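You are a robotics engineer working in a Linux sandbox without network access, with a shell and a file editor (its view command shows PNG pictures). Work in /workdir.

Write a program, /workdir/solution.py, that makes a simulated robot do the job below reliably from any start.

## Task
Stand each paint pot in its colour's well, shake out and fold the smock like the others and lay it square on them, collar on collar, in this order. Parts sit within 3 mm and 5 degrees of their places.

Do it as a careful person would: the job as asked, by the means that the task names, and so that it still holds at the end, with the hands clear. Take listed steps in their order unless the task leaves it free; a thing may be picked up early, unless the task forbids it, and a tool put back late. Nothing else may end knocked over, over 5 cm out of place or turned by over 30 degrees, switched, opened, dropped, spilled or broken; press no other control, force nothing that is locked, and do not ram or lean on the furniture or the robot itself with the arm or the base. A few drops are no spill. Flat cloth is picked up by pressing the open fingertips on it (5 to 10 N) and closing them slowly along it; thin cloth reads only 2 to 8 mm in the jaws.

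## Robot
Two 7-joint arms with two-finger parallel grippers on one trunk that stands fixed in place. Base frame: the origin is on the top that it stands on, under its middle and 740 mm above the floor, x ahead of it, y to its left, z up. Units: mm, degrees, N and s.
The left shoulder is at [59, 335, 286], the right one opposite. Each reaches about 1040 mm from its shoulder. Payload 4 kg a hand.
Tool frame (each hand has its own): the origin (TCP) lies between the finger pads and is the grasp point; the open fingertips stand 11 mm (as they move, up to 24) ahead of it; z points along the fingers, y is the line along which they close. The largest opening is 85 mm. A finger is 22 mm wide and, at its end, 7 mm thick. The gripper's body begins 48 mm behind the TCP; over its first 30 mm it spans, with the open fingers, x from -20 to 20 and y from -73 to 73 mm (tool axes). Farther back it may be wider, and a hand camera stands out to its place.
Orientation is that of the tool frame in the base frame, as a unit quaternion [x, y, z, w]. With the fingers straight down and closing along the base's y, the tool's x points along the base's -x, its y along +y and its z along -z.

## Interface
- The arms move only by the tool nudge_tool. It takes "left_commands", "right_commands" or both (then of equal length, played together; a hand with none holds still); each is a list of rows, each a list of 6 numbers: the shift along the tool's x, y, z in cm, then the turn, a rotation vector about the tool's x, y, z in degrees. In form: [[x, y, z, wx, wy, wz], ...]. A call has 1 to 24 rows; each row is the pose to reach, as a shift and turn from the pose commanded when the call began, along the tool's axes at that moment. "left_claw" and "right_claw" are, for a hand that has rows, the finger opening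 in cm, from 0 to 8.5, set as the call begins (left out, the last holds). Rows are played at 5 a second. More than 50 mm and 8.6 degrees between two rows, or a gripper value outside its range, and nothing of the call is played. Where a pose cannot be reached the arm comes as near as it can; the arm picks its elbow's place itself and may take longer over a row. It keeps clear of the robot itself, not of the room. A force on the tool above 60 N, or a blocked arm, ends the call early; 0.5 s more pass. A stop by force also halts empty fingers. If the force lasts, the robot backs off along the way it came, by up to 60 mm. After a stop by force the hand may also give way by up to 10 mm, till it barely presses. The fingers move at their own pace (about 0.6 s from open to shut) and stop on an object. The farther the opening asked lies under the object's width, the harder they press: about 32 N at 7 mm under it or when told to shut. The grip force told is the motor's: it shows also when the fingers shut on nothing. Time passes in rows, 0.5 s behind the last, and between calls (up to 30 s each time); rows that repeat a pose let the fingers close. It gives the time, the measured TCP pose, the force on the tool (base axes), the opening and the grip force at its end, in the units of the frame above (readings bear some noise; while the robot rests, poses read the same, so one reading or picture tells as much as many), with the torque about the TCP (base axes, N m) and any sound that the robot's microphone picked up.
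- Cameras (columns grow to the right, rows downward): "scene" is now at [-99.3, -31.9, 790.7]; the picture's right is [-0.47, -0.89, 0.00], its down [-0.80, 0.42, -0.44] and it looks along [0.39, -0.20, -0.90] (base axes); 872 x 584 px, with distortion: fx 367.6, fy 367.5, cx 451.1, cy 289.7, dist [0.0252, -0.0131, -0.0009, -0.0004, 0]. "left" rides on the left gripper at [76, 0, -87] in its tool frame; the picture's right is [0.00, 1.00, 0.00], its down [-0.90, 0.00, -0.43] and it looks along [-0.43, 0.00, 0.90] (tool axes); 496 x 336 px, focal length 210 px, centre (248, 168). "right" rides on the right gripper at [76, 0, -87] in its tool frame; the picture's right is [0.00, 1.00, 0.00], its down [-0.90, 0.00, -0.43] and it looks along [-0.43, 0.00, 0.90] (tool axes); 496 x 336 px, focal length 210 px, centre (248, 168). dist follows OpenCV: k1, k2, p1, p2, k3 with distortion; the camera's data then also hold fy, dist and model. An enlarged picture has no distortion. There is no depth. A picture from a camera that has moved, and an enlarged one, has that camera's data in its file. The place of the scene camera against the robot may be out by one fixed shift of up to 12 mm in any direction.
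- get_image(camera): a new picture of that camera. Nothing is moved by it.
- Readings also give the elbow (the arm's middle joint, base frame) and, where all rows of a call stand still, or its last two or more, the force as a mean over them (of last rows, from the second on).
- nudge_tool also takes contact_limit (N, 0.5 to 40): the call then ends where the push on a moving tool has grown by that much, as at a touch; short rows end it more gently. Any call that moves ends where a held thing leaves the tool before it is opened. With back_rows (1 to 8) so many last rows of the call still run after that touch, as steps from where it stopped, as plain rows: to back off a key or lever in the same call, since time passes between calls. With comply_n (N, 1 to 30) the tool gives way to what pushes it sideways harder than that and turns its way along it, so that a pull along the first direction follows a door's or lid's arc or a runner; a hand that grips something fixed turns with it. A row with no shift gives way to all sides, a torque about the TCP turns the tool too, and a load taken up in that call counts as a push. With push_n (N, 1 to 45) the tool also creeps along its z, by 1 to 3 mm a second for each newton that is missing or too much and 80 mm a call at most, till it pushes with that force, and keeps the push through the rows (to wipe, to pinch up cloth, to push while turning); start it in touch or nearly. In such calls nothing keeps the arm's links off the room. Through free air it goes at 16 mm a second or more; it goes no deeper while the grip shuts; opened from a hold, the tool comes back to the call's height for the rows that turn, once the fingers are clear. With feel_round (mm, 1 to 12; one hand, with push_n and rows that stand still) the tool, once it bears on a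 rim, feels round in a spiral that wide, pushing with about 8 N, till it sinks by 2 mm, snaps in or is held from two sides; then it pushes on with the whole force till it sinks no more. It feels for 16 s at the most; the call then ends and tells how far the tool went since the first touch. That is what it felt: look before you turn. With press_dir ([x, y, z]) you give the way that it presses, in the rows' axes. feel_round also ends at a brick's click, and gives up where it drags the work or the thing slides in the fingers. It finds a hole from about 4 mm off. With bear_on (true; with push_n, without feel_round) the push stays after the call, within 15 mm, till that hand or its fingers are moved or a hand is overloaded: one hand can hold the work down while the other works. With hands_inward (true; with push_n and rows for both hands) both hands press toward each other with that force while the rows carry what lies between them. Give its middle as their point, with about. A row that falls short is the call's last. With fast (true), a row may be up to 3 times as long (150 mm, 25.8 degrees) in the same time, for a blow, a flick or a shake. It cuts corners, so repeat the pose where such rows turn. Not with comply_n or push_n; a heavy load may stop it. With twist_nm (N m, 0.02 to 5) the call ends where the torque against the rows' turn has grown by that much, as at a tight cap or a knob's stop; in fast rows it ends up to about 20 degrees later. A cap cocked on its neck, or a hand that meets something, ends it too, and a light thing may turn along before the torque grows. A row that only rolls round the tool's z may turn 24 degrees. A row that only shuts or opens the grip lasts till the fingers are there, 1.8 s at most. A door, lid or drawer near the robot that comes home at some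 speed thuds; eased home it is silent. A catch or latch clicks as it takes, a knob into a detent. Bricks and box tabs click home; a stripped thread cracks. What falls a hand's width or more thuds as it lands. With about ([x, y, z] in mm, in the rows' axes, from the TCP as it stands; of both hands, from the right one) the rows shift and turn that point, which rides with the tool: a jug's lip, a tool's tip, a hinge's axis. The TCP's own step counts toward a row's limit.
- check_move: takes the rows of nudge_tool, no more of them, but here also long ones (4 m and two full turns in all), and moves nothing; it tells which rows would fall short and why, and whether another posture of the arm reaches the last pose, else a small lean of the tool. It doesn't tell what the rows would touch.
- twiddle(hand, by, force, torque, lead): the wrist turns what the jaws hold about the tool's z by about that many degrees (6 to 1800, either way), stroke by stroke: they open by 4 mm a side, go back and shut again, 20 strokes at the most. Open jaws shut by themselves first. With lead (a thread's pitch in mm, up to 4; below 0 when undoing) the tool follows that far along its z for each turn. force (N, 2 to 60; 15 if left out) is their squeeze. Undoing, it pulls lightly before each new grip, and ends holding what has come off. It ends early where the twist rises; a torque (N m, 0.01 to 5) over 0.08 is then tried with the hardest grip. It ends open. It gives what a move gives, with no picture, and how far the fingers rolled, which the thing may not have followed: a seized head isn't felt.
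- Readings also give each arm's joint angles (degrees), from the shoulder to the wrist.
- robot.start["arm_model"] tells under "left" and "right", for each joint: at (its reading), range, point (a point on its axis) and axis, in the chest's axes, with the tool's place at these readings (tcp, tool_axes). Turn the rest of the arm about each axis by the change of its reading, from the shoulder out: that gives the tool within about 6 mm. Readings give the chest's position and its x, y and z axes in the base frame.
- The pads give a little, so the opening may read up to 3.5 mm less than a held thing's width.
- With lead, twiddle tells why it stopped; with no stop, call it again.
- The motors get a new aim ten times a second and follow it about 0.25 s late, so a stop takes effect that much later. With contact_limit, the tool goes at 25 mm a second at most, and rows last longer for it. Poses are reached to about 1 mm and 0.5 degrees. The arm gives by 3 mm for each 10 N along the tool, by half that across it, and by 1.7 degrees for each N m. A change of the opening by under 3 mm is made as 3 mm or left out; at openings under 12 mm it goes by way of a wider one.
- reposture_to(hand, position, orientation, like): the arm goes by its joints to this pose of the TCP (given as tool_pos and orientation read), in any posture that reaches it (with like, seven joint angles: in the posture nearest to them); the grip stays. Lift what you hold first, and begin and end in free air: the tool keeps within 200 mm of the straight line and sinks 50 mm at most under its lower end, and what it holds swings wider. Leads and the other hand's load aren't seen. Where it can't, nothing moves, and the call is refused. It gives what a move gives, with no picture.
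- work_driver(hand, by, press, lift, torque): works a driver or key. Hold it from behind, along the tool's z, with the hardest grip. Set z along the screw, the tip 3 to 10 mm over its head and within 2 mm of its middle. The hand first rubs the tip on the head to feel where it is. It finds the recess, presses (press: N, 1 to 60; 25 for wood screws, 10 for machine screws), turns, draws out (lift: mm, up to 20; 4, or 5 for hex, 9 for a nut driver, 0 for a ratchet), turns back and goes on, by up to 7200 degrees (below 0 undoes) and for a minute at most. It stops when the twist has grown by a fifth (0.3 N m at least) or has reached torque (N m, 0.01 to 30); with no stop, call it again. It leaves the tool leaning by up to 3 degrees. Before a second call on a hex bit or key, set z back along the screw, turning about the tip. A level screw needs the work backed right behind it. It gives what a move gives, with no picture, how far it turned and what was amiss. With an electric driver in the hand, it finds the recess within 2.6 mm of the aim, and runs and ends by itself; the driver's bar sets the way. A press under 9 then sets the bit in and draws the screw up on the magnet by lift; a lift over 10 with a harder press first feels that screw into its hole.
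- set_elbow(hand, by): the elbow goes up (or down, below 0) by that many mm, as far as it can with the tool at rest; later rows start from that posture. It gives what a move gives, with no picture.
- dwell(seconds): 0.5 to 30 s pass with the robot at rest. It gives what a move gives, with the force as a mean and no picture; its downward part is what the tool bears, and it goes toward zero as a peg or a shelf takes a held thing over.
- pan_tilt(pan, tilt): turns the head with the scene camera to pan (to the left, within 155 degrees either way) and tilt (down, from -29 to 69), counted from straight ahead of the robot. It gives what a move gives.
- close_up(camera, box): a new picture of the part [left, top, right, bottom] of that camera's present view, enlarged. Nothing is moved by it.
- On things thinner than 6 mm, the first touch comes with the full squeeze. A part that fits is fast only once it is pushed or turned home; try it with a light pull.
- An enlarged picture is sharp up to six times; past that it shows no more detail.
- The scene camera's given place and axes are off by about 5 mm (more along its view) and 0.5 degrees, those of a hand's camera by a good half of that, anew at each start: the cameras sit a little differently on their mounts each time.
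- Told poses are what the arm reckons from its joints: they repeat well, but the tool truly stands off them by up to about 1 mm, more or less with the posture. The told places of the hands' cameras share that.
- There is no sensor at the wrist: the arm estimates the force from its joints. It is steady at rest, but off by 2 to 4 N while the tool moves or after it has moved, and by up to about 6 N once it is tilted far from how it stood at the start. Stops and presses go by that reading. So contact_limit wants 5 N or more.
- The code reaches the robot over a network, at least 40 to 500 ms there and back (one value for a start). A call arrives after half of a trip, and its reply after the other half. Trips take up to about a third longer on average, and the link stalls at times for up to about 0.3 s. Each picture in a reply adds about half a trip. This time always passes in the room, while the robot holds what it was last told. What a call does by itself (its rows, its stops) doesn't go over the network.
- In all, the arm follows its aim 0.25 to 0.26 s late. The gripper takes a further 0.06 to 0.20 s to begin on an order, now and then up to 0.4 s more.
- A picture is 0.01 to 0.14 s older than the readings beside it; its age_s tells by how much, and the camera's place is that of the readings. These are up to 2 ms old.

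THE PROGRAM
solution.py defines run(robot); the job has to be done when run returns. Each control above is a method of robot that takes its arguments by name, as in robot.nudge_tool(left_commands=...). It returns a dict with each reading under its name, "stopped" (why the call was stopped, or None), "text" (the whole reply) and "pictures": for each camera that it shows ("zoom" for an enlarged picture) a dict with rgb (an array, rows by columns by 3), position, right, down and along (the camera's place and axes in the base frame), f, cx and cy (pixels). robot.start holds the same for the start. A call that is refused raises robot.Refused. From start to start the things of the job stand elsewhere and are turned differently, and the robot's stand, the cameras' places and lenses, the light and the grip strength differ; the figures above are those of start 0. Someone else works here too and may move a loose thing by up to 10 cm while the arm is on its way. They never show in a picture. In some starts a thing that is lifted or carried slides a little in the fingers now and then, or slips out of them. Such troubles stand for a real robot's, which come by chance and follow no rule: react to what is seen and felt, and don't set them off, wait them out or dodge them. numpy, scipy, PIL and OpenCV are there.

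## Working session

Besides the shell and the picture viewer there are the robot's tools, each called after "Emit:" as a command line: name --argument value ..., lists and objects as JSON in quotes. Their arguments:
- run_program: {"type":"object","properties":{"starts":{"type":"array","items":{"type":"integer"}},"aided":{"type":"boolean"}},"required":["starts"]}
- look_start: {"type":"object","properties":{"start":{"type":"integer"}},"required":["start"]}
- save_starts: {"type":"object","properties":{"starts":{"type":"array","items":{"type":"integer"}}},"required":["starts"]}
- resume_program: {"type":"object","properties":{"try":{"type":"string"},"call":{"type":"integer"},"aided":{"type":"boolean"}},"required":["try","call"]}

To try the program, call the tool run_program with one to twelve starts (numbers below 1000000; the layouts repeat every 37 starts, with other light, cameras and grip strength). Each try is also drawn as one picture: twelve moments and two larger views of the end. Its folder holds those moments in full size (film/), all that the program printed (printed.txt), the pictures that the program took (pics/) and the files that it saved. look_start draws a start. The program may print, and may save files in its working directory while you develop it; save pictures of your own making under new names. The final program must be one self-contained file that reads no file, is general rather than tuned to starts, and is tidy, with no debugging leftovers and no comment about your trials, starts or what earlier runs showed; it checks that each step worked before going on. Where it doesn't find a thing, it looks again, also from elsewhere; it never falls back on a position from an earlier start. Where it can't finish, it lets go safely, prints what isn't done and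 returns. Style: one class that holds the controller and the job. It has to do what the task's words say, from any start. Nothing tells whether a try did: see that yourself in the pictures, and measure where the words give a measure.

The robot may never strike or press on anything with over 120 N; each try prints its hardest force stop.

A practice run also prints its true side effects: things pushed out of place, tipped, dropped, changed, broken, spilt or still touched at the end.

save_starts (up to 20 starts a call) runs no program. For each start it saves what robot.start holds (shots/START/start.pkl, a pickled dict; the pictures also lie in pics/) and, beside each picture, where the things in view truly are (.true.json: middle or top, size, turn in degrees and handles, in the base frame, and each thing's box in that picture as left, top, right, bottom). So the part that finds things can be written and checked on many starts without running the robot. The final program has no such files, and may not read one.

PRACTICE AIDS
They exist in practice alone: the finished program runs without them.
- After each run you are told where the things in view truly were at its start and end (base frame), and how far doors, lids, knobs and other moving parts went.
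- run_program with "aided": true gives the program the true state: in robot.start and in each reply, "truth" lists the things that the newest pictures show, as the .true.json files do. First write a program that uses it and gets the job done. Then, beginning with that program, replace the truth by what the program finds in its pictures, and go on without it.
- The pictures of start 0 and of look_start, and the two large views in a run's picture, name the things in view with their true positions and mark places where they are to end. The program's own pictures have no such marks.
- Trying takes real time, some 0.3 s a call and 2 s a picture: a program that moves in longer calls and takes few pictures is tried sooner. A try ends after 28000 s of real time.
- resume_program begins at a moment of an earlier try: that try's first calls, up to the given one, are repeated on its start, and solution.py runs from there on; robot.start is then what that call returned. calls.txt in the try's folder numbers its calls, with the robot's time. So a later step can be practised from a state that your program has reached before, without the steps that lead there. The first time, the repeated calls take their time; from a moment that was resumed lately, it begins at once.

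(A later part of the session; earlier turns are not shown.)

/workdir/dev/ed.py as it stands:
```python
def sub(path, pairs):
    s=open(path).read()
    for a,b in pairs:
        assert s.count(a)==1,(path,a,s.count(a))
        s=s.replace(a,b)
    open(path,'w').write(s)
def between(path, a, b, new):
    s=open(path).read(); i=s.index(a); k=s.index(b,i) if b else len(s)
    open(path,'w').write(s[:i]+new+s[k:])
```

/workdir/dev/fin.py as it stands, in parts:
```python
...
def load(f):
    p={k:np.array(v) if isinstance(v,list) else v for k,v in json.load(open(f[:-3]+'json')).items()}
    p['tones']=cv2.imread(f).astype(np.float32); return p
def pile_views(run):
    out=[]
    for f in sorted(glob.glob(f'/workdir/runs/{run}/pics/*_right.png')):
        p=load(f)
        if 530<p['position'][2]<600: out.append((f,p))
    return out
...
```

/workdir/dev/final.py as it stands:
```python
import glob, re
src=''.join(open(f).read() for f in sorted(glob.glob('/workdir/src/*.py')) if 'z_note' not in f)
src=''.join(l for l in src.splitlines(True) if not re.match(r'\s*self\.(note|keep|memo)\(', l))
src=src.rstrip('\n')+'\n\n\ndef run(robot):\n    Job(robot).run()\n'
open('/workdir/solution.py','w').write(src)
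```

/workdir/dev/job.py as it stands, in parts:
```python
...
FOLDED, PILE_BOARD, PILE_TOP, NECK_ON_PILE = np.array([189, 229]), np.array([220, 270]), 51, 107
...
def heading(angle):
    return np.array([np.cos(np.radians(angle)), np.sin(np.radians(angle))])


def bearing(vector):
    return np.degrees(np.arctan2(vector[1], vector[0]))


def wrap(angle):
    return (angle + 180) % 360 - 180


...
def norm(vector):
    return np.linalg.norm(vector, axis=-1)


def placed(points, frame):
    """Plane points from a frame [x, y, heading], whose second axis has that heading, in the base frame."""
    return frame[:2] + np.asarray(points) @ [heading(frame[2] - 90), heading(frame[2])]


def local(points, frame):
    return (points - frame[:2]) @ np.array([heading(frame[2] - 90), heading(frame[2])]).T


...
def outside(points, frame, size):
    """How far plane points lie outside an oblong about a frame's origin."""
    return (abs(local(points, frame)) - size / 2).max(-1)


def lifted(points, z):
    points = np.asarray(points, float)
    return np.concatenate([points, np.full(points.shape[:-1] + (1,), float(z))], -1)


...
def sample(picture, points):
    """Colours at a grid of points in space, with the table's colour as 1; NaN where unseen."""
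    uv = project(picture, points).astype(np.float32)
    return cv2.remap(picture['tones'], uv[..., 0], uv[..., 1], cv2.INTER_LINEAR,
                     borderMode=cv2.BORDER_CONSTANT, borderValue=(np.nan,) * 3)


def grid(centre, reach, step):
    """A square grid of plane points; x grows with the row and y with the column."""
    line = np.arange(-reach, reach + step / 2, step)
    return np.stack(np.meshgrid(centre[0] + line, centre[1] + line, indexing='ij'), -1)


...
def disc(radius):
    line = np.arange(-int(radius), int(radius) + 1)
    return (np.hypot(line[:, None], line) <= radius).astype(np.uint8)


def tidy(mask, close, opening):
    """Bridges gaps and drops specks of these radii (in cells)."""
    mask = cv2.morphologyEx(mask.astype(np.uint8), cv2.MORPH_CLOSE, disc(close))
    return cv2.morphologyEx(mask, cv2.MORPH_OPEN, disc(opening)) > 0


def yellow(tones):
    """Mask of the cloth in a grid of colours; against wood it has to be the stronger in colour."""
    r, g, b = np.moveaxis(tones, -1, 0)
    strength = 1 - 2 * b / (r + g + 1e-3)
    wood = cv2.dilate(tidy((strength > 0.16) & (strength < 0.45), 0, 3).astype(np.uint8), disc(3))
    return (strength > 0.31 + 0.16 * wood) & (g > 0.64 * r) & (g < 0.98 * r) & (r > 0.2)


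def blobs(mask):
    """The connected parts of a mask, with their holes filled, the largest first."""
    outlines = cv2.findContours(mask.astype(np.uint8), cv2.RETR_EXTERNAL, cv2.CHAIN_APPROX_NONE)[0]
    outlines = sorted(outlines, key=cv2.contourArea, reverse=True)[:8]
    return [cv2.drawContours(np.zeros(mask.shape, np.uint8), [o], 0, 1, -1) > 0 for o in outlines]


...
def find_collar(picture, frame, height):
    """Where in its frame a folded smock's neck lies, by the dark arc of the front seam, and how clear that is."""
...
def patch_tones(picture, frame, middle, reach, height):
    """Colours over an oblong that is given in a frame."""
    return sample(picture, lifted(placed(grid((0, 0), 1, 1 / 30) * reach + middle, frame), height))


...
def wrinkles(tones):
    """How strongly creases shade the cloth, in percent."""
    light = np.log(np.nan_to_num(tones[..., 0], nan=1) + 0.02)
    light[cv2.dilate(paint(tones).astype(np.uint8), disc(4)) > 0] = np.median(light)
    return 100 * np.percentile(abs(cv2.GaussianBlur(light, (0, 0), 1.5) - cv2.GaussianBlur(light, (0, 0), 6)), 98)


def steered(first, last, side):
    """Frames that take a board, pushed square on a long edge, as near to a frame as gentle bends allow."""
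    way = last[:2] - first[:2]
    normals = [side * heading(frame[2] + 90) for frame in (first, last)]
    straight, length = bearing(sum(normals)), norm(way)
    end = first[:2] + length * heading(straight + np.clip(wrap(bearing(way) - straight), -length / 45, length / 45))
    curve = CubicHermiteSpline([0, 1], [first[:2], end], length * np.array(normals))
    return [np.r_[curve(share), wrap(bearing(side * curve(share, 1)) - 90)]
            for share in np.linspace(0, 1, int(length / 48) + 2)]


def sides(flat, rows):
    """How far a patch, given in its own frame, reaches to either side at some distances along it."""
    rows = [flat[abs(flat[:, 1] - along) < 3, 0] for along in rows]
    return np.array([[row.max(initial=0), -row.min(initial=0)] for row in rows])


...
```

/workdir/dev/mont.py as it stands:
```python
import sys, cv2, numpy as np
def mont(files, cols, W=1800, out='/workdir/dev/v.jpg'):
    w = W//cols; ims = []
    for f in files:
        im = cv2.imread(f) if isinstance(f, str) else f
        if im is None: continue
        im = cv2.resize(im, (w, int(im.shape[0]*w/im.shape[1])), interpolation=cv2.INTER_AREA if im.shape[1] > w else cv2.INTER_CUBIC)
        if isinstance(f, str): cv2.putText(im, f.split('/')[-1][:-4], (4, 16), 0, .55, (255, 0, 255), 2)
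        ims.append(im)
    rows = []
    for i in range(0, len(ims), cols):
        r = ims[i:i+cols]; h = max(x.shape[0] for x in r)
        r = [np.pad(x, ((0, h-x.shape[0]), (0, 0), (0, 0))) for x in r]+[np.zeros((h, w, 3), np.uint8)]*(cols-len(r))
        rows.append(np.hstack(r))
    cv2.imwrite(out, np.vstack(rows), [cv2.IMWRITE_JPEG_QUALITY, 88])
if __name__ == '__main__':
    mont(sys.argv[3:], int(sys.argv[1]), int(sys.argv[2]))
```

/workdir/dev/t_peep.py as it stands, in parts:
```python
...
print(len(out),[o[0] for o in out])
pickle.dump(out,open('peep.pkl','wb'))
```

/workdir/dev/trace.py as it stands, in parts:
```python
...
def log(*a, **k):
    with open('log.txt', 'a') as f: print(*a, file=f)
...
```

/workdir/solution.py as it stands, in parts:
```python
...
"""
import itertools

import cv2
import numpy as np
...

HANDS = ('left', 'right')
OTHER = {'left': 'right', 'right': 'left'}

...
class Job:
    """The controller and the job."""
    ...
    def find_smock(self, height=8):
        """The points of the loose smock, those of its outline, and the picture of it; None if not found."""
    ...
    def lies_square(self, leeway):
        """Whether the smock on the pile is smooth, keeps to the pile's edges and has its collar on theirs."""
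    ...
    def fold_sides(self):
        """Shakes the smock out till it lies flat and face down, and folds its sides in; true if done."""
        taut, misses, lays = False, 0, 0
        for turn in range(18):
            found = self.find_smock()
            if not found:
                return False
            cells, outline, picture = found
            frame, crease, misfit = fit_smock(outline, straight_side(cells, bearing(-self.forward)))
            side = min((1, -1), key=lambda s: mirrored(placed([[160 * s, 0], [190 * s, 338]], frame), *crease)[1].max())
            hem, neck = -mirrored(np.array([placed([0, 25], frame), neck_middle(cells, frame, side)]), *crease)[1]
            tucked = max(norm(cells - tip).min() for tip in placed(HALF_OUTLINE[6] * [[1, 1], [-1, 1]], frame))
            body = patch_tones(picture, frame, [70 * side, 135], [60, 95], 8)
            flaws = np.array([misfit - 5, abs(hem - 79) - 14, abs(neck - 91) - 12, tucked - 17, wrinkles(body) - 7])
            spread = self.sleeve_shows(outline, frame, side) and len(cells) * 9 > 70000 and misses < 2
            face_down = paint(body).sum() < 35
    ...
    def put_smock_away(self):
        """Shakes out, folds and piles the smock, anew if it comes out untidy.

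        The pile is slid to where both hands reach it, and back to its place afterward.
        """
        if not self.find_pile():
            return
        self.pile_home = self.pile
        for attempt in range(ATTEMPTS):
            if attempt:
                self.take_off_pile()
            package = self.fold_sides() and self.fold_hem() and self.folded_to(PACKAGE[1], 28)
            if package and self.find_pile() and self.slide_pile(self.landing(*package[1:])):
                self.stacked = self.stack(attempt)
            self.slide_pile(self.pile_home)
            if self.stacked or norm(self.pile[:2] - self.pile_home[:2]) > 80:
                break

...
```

```bash
cd /workdir/dev; cat > t_peep2.py <<'E'
import pickle,sys
from fin import *
np.set_printoptions(precision=0,suppress=True,linewidth=200)
D=pickle.load(open('peep.pkl','rb')); ims=[]
def peep(picture,frame,cells,top=68):
    flat=grid((0,0),120,1.5)
    tones=sample(picture,lifted(placed(flat,frame),top))
    light=cv2.blur(np.log(np.nan_to_num(tones[...,0])+.05),(13,1))
    lines=cv2.morphologyEx(light,cv2.MORPH_BLACKHAT,np.ones((7,1),np.uint8))
    plain=cv2.erode(yellow(tones).astype(np.uint8),disc(2))
    depth=cv2.distanceTransform(tidy(yellow(tones),8,2).astype(np.uint8),cv2.DIST_L2,3)*1.5
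    zone=(plain>0)&(depth>11)&(abs(flat[...,0])>55)&(flat[...,1]>-20)&(flat[...,1]<50)
    return lines,zone,100*(lines*zone).max()
for name,q,fr,cells in D:
    top=68
    edges = sides(local(cells, fr), range(-85, 100, 5))
    neck, clearness = find_collar(q, fr, top)
    widths, creases = edges.sum(1), wrinkles(patch_tones(q, fr, [0, -15], [68, 50], top))
    flaws = np.r_[outside(cells, fr, FOLDED).max() - 20, widths.max() - FOLDED[0] - 19,
                      widths.max() - widths[:4].mean() - 36, (edges - np.median(edges, 0)).max() - 14,
                      abs(neck - [0, NECK_ON_PILE]) - [20, 17], 2 * creases - 16]
    lines,zone,v=peep(q,fr,cells)
    l=local(cells,fr); mid=(l[:,0].max()+l[:,0].min())/2
    print(name,flaws,'neck',neck,'own %.0f'%(neck[0]-mid),'line %.1f'%v)
    im=np.nan_to_num(sample(q,lifted(placed(grid((0,0),135,1).transpose(1,0,2)*[-1,1],fr),66)))[...,::-1]
    im=np.clip(im*150,0,255).astype(np.uint8).copy()
    cv2.putText(im,name+' %.0f f%.0f'%(v,flaws.max()),(4,16),0,.55,(255,0,255),2); ims.append(im)
cols=7
while len(ims)%cols: ims.append(ims[0]*0)
cv2.imwrite('v.jpg',np.vstack([np.hstack(ims[i:i+cols]) for i in range(0,len(ims),cols)]),[1,90])
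E
python t_peep2.py
```

```text
230/340 [ -3.  -7. -26. -11.   6.   3.  -5.] neck [-26.  87.] own -15 line 2.8
230/651 [ -6.   2.  -4.  -2. -18.  -7.  -5.] neck [  2. 117.] own 2 line 6.5
239/413 [ -6. -10. -27.  -8. -20. -15.  -9.] neck [  0. 109.] own 8 line 3.7
241/381 [ -8.  -4. -17. -11.  -4. -15. -10.] neck [ 16. 109.] own 12 line 3.8
243/322 [ -9. -13. -19.  -8. -20.  -5.  -7.] neck [  0. 119.] own 6 line 5.3
245/316 [ -6.  -1. -14.  -8.  -2. -11. -11.] neck [-18. 113.] own -13 line 2.6
246/329 [-13. -15. -29. -12. -12.  -9.  -8.] neck [-8. 99.] own -4 line 2.9
247/343 [ -3.   5. -29.  -8. -14. -13.  -9.] neck [  6. 111.] own 3 line 4.1
248/319 [-10.  -7. -14.  -2. -14.  -5.  -3.] neck [ 6. 95.] own 2 line 3.6
251/377 [-10. -10. -20.   1.   0. -15. -10.] neck [ 20. 109.] own 16 line 3.1
252/320 [-13.  -7. -22. -11. -16.  -1.  -1.] neck [-4. 91.] own -5 line 2.8
254/653 [ -4.  -7. -10. -11. -10. -15.  -3.] neck [ 10. 109.] own -0 line 2.9
259/338 [ -0.  11.  -8.  -8.   2. -15.  -9.] neck [ 22. 109.] own 17 line 9.6
259/630 [  1.  -1. -10. -10.   8.  -9.  -3.] neck [28. 99.] own 17 line 3.7
259/916 [-13. -10. -10. -11.  -8.  -7.  -5.] neck [ 12. 117.] own 10 line 3.6
260/351 [ -8.  -1. -13. -11.   0.   5. -10.] neck [ 20. 129.] own 17 line 5.7
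260/620 [ -6.   5. -19.  -5.  -6. -17. -10.] neck [ 14. 107.] own 16 line 3.8
260/818 [ -7. -16. -23. -11. -10. -13. -10.] neck [ 10. 111.] own 10 line 2.4
261/429 [-11. -10. -27. -11.   2. -13. -10.] neck [-22. 111.] own -17 line 3.0
261/755 [-12. -10.  -9.  -8. -10.  -5.  -6.] neck [-10. 119.] own -7 line 2.2
262/316 [ -6.  -1. -10.  -8.  -6. -11.  -2.] neck [ 14. 101.] own 9 line 10.3
263/424 [-10. -13. -30.  -8. -18. -15.  -8.] neck [ -2. 105.] own 4 line 5.5
264/393 [-11.  -4. -12.  -5. -18. -13.  -7.] neck [  2. 103.] own 0 line 4.4
265/464 [-13.  -6. -27. -10.  -2. -15.  -7.] neck [ 18. 105.] own 18 line 9.6
266/311 [-12. -10. -22. -11. -18.  -9.  -8.] neck [ -2. 115.] own 1 line 2.6
267/340 [ -5.  -1. -12.  -2. -10.   3.  -2.] neck [10. 87.] own 4 line 5.9
267/608 [ -5.   5. -21.  -8. -10. -13.  -9.] neck [-10. 111.] own -13 line 3.9
267/880 [-12. -13. -21.  -8. -18. -11.  -5.] neck [ -2. 113.] own -0 line 28.5
268/364 [-18. -22. -15. -11. -20. -11. -11.] neck [  0. 113.] own 3 line 3.3
269/337 [-15. -19. -26. -11.  -6.  -1.  -7.] neck [-14.  91.] own -9 line 2.2
270/387 [ -6.  -4.  -5.  -2.  -4.  -7. -10.] neck [ 16. 117.] own 10 line 3.9
```

View /workdir/dev/v.jpg

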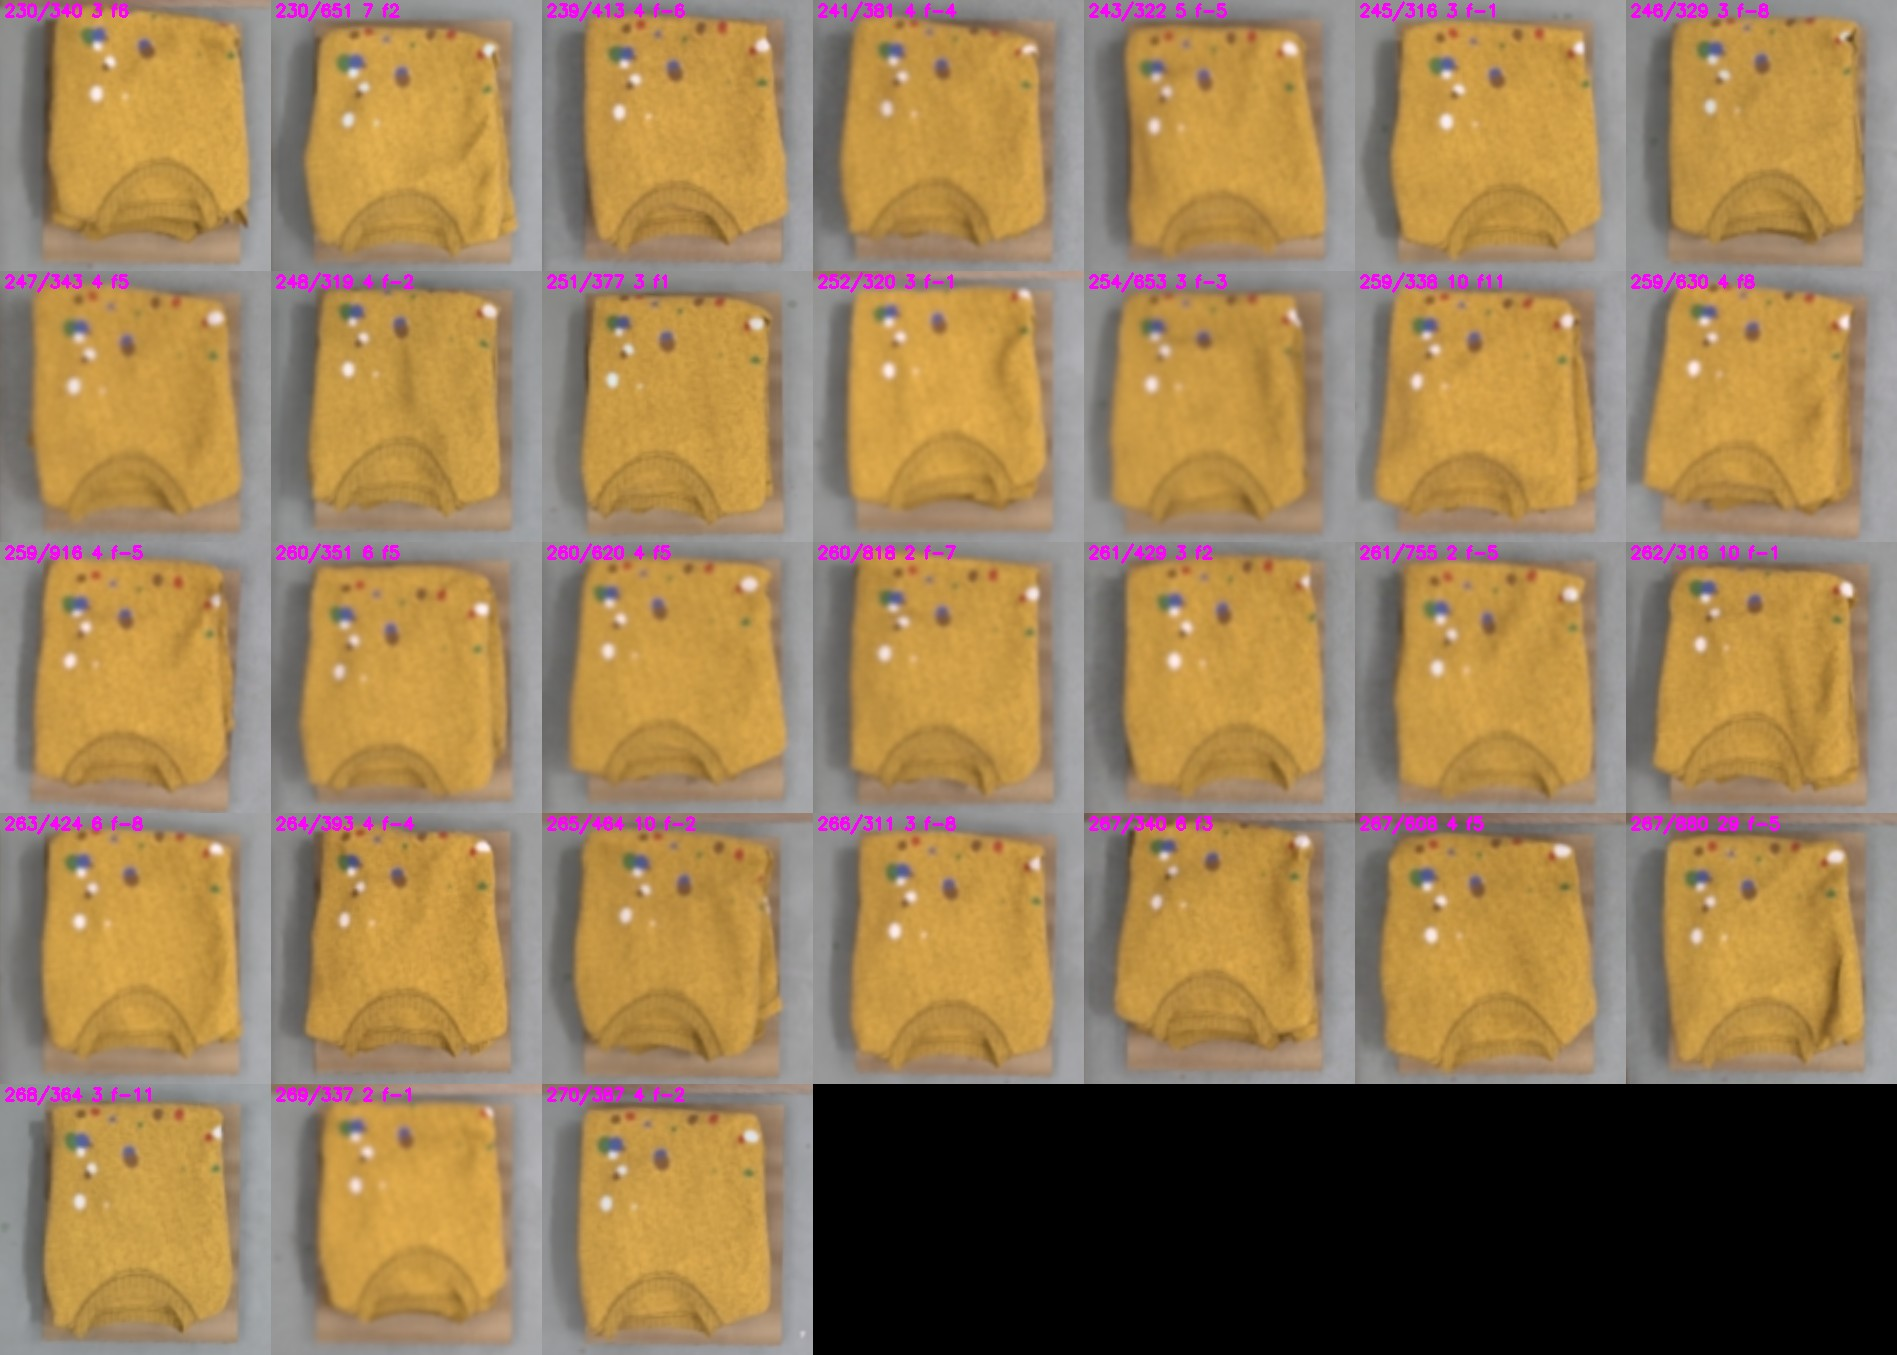

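```bash
cd /workdir/dev; cat > t_peep3.py <<'E'
import pickle,sys
from fin import *
np.set_printoptions(precision=0,suppress=True,linewidth=200)
def tones(f,p):
    rgb=cv2.GaussianBlur(cv2.imread(f)[...,::-1].astype(np.float32),(0,0),.5)
    s=sample(dict(p,tones=rgb),lifted(grid(p['position'],300,10),0)).reshape(-1,3); r,g,b=s.T
    s=s[(r<1.14*g)&(r>.75*g)&(b>.68*g)&(b<1.1*g)&(g>70)]
    return dict(p,tones=rgb/np.median(s,0))
D=pickle.load(open('peep.pkl','rb')); ims=[]
num=lambda f:int(f.split('/')[-1].split('_')[0])
for name,q,fr,cells in D:
    s,n=map(int,name.split('/')); run=('049' if s<259 else '052')+'_start%d'%s
    fwd=45 if s%37 in (6,24,28) else 0
    V=sorted(pile_views(run),key=lambda v:num(v[0])); V=[v for v in V if num(v[0])<n and abs(wrap(bearing(-v[1]['down'])-fwd))<35]
    p=tones(*V[-1]); c=p['position'][:2]+heading(fwd)*40
    pts=grid(c,200,3); b=blobs(tidy(tidy(yellow(sample(p,lifted(pts,25))),0,3),3,1)); b=min(b[:2],key=lambda b:norm(pts[b].mean(0)-c))
    f=np.r_[pts[b].mean(0),fwd-90]
    im=np.nan_to_num(sample(p,lifted(placed(grid((0,0),135,1).transpose(1,0,2)*[-1,1],f),25)))[...,::-1]
    im=np.clip((im-.25)*190,0,255).astype(np.uint8).copy()
    cv2.putText(im,name,(4,16),0,.55,(255,0,255),2); ims.append(im)
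cols=7
while len(ims)%cols: ims.append(ims[0]*0)
cv2.imwrite('v.jpg',np.vstack([np.hstack(ims[i:i+cols]) for i in range(0,len(ims),cols)]),[1,90])
E
python t_peep3.py
```

```text
(no output)
```

View /workdir/dev/v.jpg

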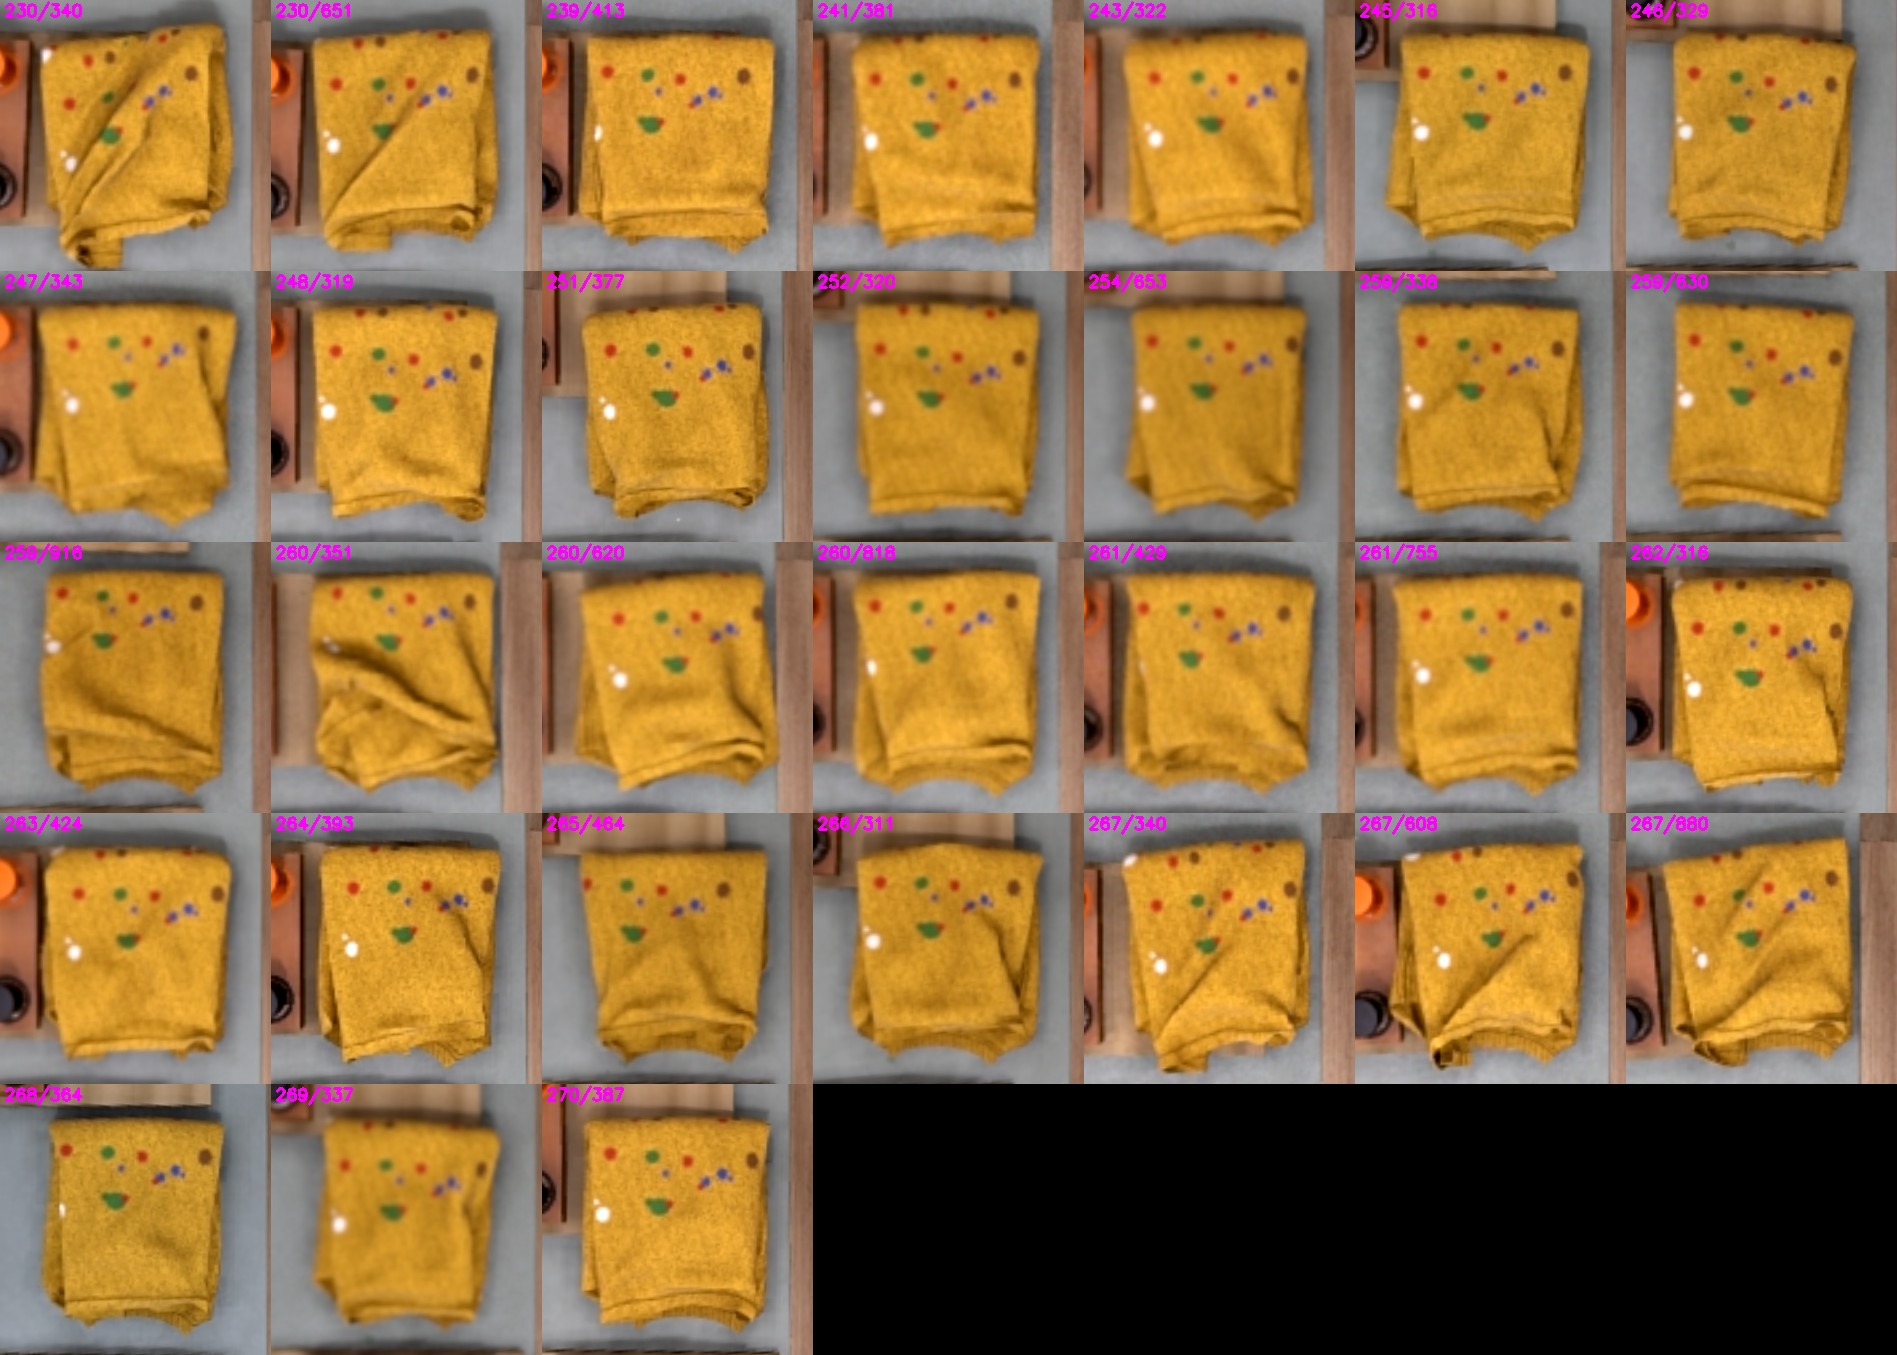

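```bash
cd /workdir/dev; python - <<'E'
from ed import sub
sub('/workdir/src/a_head.py',[('''def steered(first''','''def side_lines(picture, frame, height):
    """How dark the darkest line along a folded smock's sides is, in percent: a ridge, or a layer that peeps out."""
    flat = grid((0, 0), 120, 1.5)
    tones = sample(picture, lifted(placed(flat, frame), height))
    light = cv2.blur(np.log(np.nan_to_num(tones[..., 0]) + 0.05), (13, 1))
    lines = cv2.morphologyEx(light, cv2.MORPH_BLACKHAT, np.ones((7, 1), np.uint8))
    cloth = yellow(tones).astype(np.uint8)
    inside = cv2.erode(cloth, disc(2)) & cv2.erode(tidy(cloth, 8, 2).astype(np.uint8), disc(7))
    return 100 * (lines * inside)[(abs(flat[..., 0]) > 55) & (abs(flat[..., 1] - 15) < 35)].max()


def steered(first''')])
sub('/workdir/src/d_cloth.py',[('''                      abs(neck - [0, NECK_ON_PILE]) - [20, 17], 2 * creases - 16]''','''                      abs(neck - [0, NECK_ON_PILE]) - [20, 17], 2 * creases - 16,
                      2 * side_lines(picture, self.pile, top) - 16]''')])
E
python build.py; cat t_final.py | head -20; sed -n 1,25p t_fit.py; python - <<'E'
import pickle
from job import *
for name,q,fr,cells in pickle.load(open('peep.pkl','rb')): print(name,'%.1f'%side_lines(q,fr,68),end='; ')
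E
```

```text
from t_fit import *
np.set_printoptions(precision=0,suppress=True,linewidth=200)
for pat in sys.argv[1:]:
  for f in sorted(glob.glob('/workdir/runs/'+pat+'/*_final.pkl')):
    j,p=load(f); n=int(f.split('/')[-1].split('_')[0])
    ms=[m for m in glob.glob(f.rsplit('/',1)[0]+'/memo_*') if int(m.split('_')[-1][:-4])<n]
    pile=pickle.load(open(max(ms,key=lambda m:int(m.split('_')[-1][:-4])),'rb'))['pile']
    points,_,patches=j.cloth_patches(p,68)
    flat=local(points[patches[0]],pile)
    rows=[flat[abs(flat[:,1]-y)<3,0] for y in range(-85,100,5)]
    sides=np.array([[r.max(initial=0),-r.min(initial=0)] for r in rows])
    mid=sides[:,0]-sides[:,1]
    print(f[14:-10],'over',np.r_[flat.max(0),-flat.min(0)]-np.tile(FOLDED/2,2),'median',np.median(sides,0)-94.5,'bulge',sides.max(0)-np.median(sides,0),'turn %.1f'%np.degrees(np.polyfit(range(-85,100,5),mid/2,1)[0]),'pile',pile)
import sys,glob,pickle,time
sys.path.insert(0,'/workdir/dev')
from job import *
from mont import mont
np.set_printoptions(precision=0,suppress=True,linewidth=200)
def load(f):
    p=pickle.load(open(f,'rb'))
    run=f.rsplit('/',1)[0]
    memos=sorted(glob.glob(run+'/memo_*.pkl'))
    j=Job.__new__(Job); j.__dict__.update(pickle.load(open(memos[-1],'rb'))); j.state=p['state']
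    cam='right'
    t=cv2.GaussianBlur(p['rgb'].astype(np.float32),(0,0),.7)/p['table'][cam]
    if p['rgb'].shape[:2]==(336,496) and abs(p['f']-210)<15: t[int(CLEAR_ROWS*len(t)):]=np.nan
    p['tones']=t
    return j,p
def view(j,p,centre,reach=330,z=8,step=1.2):
    a=np.arange(reach,-reach,-step)
    pts=centre+a[:,None,None]*j.forward+a[None,:,None]*j.leftward
    uv=project(p,lifted(pts,z)).astype(np.float32)
    im=cv2.remap(p['rgb'][...,::-1],uv[...,0],uv[...,1],cv2.INTER_CUBIC)
    px=lambda q:np.stack([(reach-(q-centre)@j.leftward)/step,(reach-(q-centre)@j.forward)/step],-1).round().astype(np.int32)
    return im,px
def dense(P,n=12):
    return np.vstack([np.linspace(a,b,n) for a,b in zip(P,np.roll(P,-1,0))])
FULL=np.vstack([HALF_OUTLINE,HALF_OUTLINE[::-1]*[-1,1]])
230/340 2.8; 230/651 6.5; 239/413 3.7; 241/381 3.8; 243/322 5.3; 245/316 2.6; 246/329 2.9; 247/343 4.1; 248/319 3.6; 251/377 3.1; 252/320 2.8; 254/653 2.9; 259/338 9.6; 259/630 3.7; 259/916 3.6; 260/351 5.7; 260/620 3.8; 260/818 2.4; 261/429 3.0; 261/755 2.2; 262/316 10.3; 263/424 5.5; 264/393 4.4; 265/464 9.6; 266/311 2.6; 267/340 5.9; 267/608 3.9; 267/880 28.5; 268/364 3.3; 269/337 2.2; 270/387 3.9; 
```

```bash
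cd /workdir/dev; cat > t_peep4.py <<'E'
from t_fit import *
R=[]
for f in sorted(glob.glob('/workdir/runs/*/*_final.pkl')):
    try:
        j,p=load(f); n=int(f.split('/')[-1].split('_')[0])
        ms=[m for m in glob.glob(f.rsplit('/',1)[0]+'/memo_*') if int(m.split('_')[-1][:-4])<n]
        pile=pickle.load(open(max(ms,key=lambda m:int(m.split('_')[-1][:-4])),'rb'))['pile']
    except Exception as e: continue
    v=side_lines(p,pile,68)
    im=np.nan_to_num(sample(p,lifted(placed(grid((0,0),135,1.3).transpose(1,0,2)*[-1,1],pile),66)))[...,::-1]
    im=np.clip(im*150,0,255).astype(np.uint8).copy()
    cv2.putText(im,f[14:-10].replace('_start','/')[:7]+' %.1f'%v,(4,16),0,.55,(255,0,255),2); R.append((v,im))
R.sort(key=lambda r:-r[0]); print(len(R),np.array([r[0] for r in R]))
ims=[r[1] for r in R][:45]; cols=9
while len(ims)%cols: ims.append(ims[0]*0)
cv2.imwrite('v.jpg',np.vstack([np.hstack(ims[i:i+cols]) for i in range(0,len(ims),cols)]),[1,90])
E
python t_peep4.py
```

```text
77 [53. 30. 27. 21. 20. 19. 18. 17. 15. 14. 12. 11. 10. 10.  9.  9.  8.  8.  8.  8.  7.  7.  7.  7.  7.  7.  7.  6.  6.  6.  6.  6.  6.  5.  5.  5.  5.  5.  4.  4.  4.  4.  4.  4.  4.  4.  4.  4.  3.
  3.  3.  3.  3.  3.  3.  3.  3.  3.  3.  3.  3.  3.  3.  3.  3.  3.  3.  2.  2.  2.  2.  2.  2.  2.  2.  0.  0.]
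```

View /workdir/dev/v.jpg

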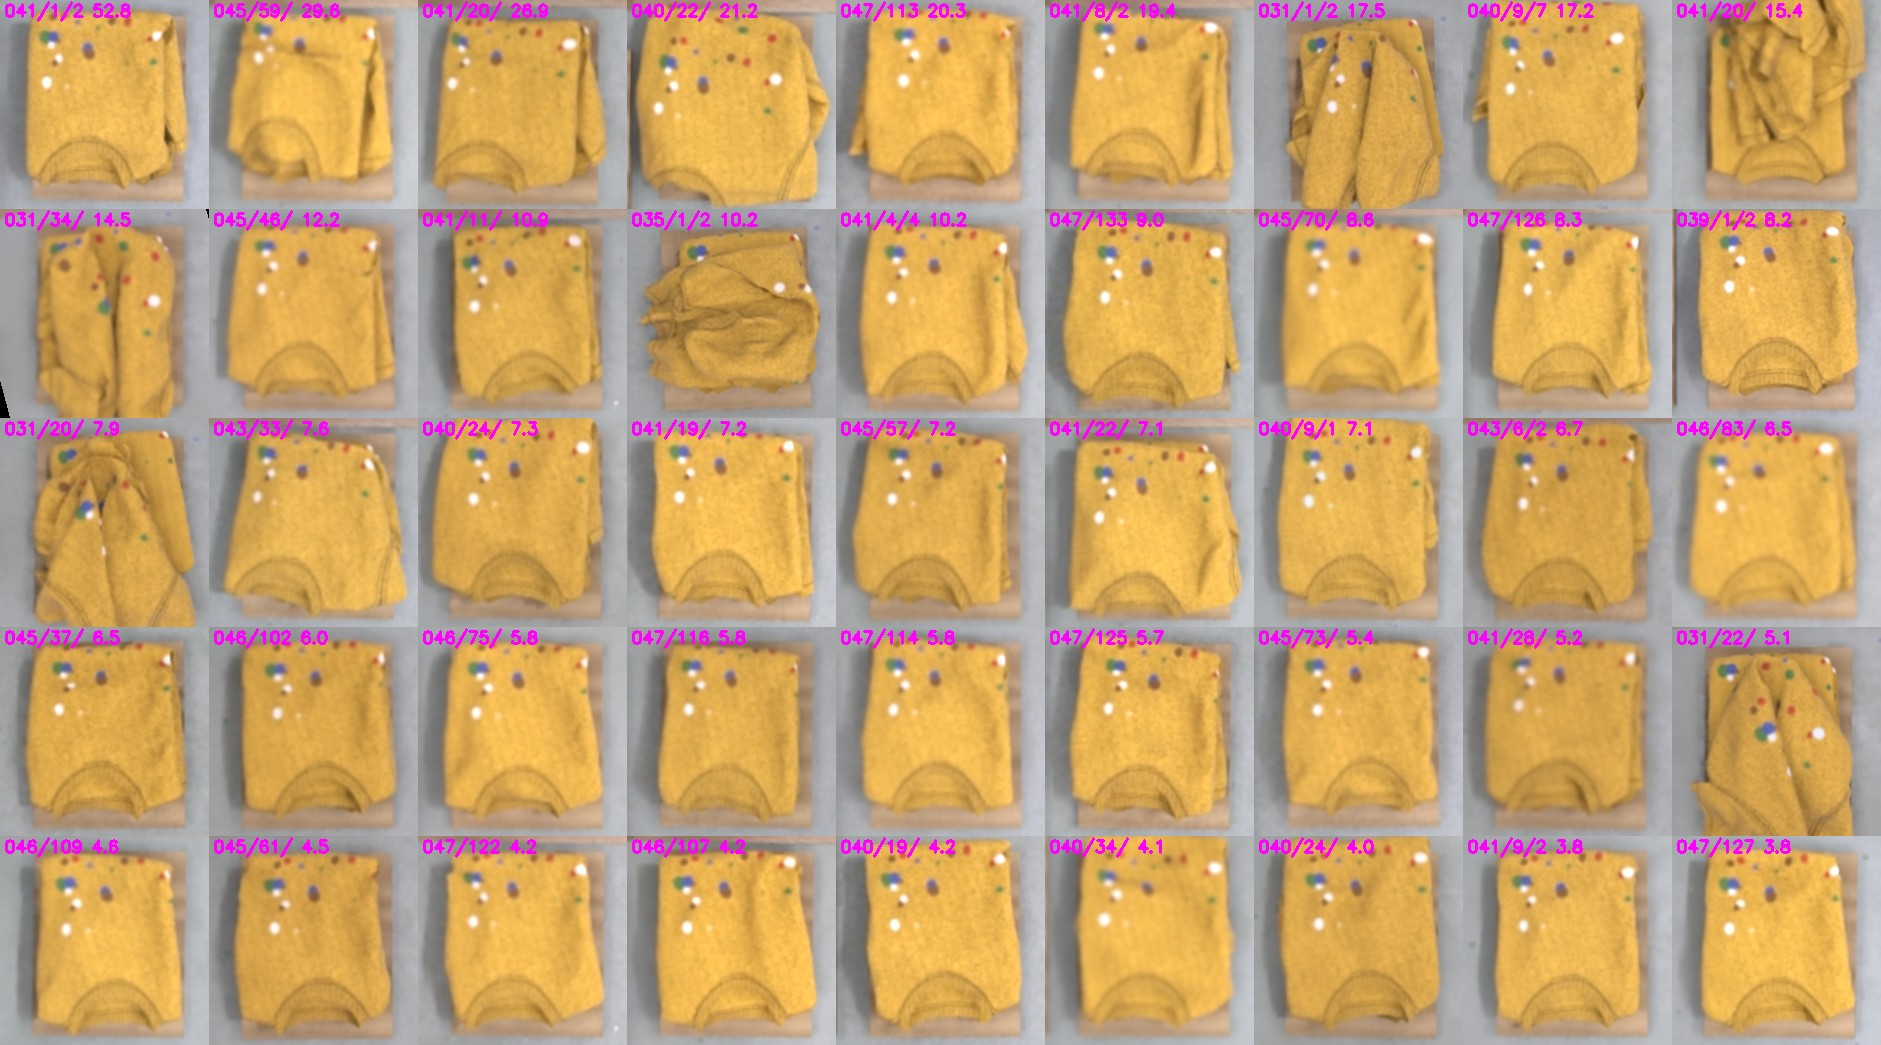

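```bash
cd /workdir; sed -i 's/2 \* side_lines(picture, self.pile, top) - 16\]/2 * side_lines(picture, self.pile, top) - 14]/' src/d_cloth.py; python dev/final.py; python dev/lint.py solution.py; diff sol_052.py solution.py; cp solution.py sol_053.py; for d in runs/052_* runs/049_*; do echo $d $(stat -c %y $d/solution.py | cut -c12-19) $(ls -tr --time-style=+%T -l $d/pics | sed -n '2p;$p' | awk '{print $6}') $(stat -c %y $d/film.png | cut -c12-19) $(tail -1 $d/calls.txt); done
```

```text
unused globals {'run'}
missing attrs set()
unused methods {'run', '__init__'}
long lines []
362a363,373
> def side_lines(picture, frame, height):
>     """How dark the darkest line along a folded smock's sides is, in percent: a ridge, or a layer that peeps out."""
>     flat = grid((0, 0), 120, 1.5)
>     tones = sample(picture, lifted(placed(flat, frame), height))
>     light = cv2.blur(np.log(np.nan_to_num(tones[..., 0]) + 0.05), (13, 1))
>     lines = cv2.morphologyEx(light, cv2.MORPH_BLACKHAT, np.ones((7, 1), np.uint8))
>     cloth = yellow(tones).astype(np.uint8)
>     inside = cv2.erode(cloth, disc(2)) & cv2.erode(tidy(cloth, 8, 2).astype(np.uint8), disc(7))
>     return 100 * (lines * inside)[(abs(flat[..., 0]) > 55) & (abs(flat[..., 1] - 15) < 35)].max()
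> 
> 
1204c1215,1216
<                       abs(neck - [0, NECK_ON_PILE]) - [20, 17], 2 * creases - 16]
---
>                       abs(neck - [0, NECK_ON_PILE]) - [20, 17], 2 * creases - 16,
>                       2 * side_lines(picture, self.pile, top) - 14]
runs/052_start259 17:37:52 00:00:00 00:00:00 00:00:00 894 2083.7 s nudge_tool
runs/052_start260 17:38:39 00:00:00 00:00:00 00:00:00 796 2012.5 s nudge_tool
runs/052_start261 17:38:38 00:00:00 00:00:00 00:00:00 736 1689.1 s nudge_tool
runs/052_start262 17:38:29 00:00:00 00:00:00 00:00:00 319 555.1 s nudge_tool
runs/052_start263 17:38:25 00:00:00 00:00:00 00:00:00 422 784.4 s nudge_tool
runs/052_start264 17:37:53 00:00:00 00:00:00 00:00:00 387 870.9 s nudge_tool
runs/052_start265 17:38:37 00:00:00 00:00:00 00:00:00 451 942.9 s nudge_tool
runs/052_start266 17:38:31 00:00:00 00:00:00 00:00:00 315 580.7 s nudge_tool
runs/052_start267 17:37:44 00:00:00 00:00:00 00:00:00 907 2078.9 s nudge_tool
runs/052_start268 17:37:52 00:00:00 00:00:00 00:00:00 360 721.1 s nudge_tool
runs/052_start269 17:37:47 00:00:00 00:00:00 00:00:00 336 671.8 s nudge_tool
runs/052_start270 17:37:53 00:00:00 00:00:00 00:00:00 385 768.4 s nudge_tool
runs/049_start230 16:08:27 00:00:00 00:00:00 00:00:00 639 1411.9 s nudge_tool
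runs/049_start239 16:09:09 00:00:00 00:00:00 00:00:00 405 850.8 s nudge_tool
runs/049_start241 16:08:24 00:00:00 00:00:00 00:00:00 378 753.5 s nudge_tool
runs/049_start243 16:09:09 00:00:00 00:00:00 00:00:00 324 566.2 s nudge_tool
runs/049_start245 16:08:31 00:00:00 00:00:00 00:00:00 318 566.8 s nudge_tool
runs/049_start246 16:08:31 00:00:00 00:00:00 00:00:00 325 642.8 s nudge_tool
runs/049_start247 16:09:03 00:00:00 00:00:00 00:00:00 342 677.9 s nudge_tool
runs/049_start248 16:08:31 00:00:00 00:00:00 00:00:00 320 617.9 s nudge_tool
runs/049_start249 16:09:11 00:00:00 00:00:00 00:00:00 361 661.1 s nudge_tool
runs/049_start251 16:08:30 00:00:00 00:00:00 00:00:00 375 728.0 s nudge_tool
runs/049_start252 16:09:05 00:00:00 00:00:00 00:00:00 322 587.0 s nudge_tool
runs/049_start254 16:09:10 00:00:00 00:00:00 00:00:00 639 1353.7 s nudge_tool
```

```bash
cd /workdir; for r in 036 037 038 039 040 041 042 043 044 045 046 047 048 050; do n=$(ls -d runs/${r}_* 2>/dev/null | wc -l); echo -n "$r n=$n: "; for d in $(ls -d runs/${r}_* 2>/dev/null); do [ -f $d/log.txt ] && python3 - $d/log.txt <<'E'
import re,sys
m=re.findall(r'real=[\d.]+/(\d+) t=([\d.]+)',open(sys.argv[1]).read())
if m and float(m[-1][1])-float(m[0][1])>100: print('%.0f:%.1f'%(float(m[-1][1])-float(m[0][1]),(float(m[-1][0])-float(m[0][0]))/(float(m[-1][1])-float(m[0][1]))),end=' ')
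E
done; echo; done
```

```text
036 n=3: 
037 n=2: 
038 n=1: 146:1.9 
039 n=1: 169:2.4 
040 n=8: 592:2.7 586:3.0 267:0.9 753:3.0 2692:3.3 1360:3.4 1210:3.4 2754:3.3 
041 n=12: 571:2.9 775:2.9 650:2.9 1012:2.7 1022:3.0 580:3.2 633:2.7 1058:2.7 886:2.7 938:3.2 649:2.8 645:3.0 
042 n=1: 480:0.8 
043 n=12: 1062:2.8 1008:3.0 702:2.7 696:2.8 670:2.9 947:3.1 781:2.9 976:3.0 723:3.1 1052:2.8 682:3.0 637:2.9 
044 n=12: 371:4.4 373:4.2 377:4.3 317:5.0 386:4.2 342:4.4 306:5.4 338:4.5 322:5.2 332:4.6 368:4.7 343:4.5 
045 n=12: 700:2.5 906:3.2 852:2.4 793:3.7 610:2.6 1102:2.8 1121:2.7 720:2.8 763:2.5 761:2.6 1039:3.0 638:2.6 
046 n=12: 722:2.6 904:3.2 843:2.7 870:3.6 582:2.7 807:3.3 903:2.8 877:3.4 982:3.5 1056:3.0 949:3.5 1054:3.3 
047 n=12: 1308:3.8 599:3.6 559:3.6 565:3.8 675:3.4 700:3.2 794:3.0 770:3.4 784:2.9 791:3.1 1140:3.4 1469:3.4 
048 n=1: 
050 n=1: 
```

```bash
cd /workdir; python - <<'E'
s=open('sol_053.py').read()
def rep(a,b):
    global s
    assert s.count(a)==1,(a,s.count(a)); s=s.replace(a,b)
rep("import itertools\n","import itertools\nimport time\n")
rep("HANDS = ('left', 'right')\n","BEGAN = time.time()\nHANDS = ('left', 'right')\n")
rep("if self.stacked or norm(self.pile[:2] - self.pile_home[:2]) > 80:","if self.stacked or norm(self.pile[:2] - self.pile_home[:2]) > 80 or time.time() - BEGAN > 5000:")
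rep("""            found = self.find_smock()
            if not found:
                return False
            cells, outline""","""            found = self.find_smock()
            if not found or time.time() - BEGAN > 6400:
                return False
            cells, outline""")
open('solution.py','w').write(s)
E
diff sol_053.py solution.py; python - <<'E'
import sys,pickle; sys.path.insert(0,'/workdir')
import solution as S, numpy as np
for name,q,fr,cells in pickle.load(open('/workdir/dev/peep.pkl','rb'))[12:]:
    j=S.Job.__new__(S.Job); j.pile=fr; j.overlook=lambda *a:q
    pts=S.grid(fr[:2],190,3); m=S.blobs(S.tidy(S.tidy(S.yellow(S.sample(q,S.lifted(pts,68))),0,1),3,1))
    j.cloth_patches=lambda *a:(pts,None,m)
    print(name,bool(j.lies_square(0)),end='; ')
E
```

```text
7a8
> import time
14a16
> BEGAN = time.time()
1476c1478
<             if not found:
---
>             if not found or time.time() - BEGAN > 6400:
1638c1640
<             if self.stacked or norm(self.pile[:2] - self.pile_home[:2]) > 80:
---
>             if self.stacked or norm(self.pile[:2] - self.pile_home[:2]) > 80 or time.time() - BEGAN > 5000:
259/338 False; 259/630 False; 259/916 True; 260/351 False; 260/620 False; 260/818 True; 261/429 False; 261/755 True; 262/316 False; 263/424 True; 264/393 True; 265/464 False; 266/311 True; 267/340 False; 267/608 False; 267/880 False; 268/364 True; 269/337 True; 270/387 True; 
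```

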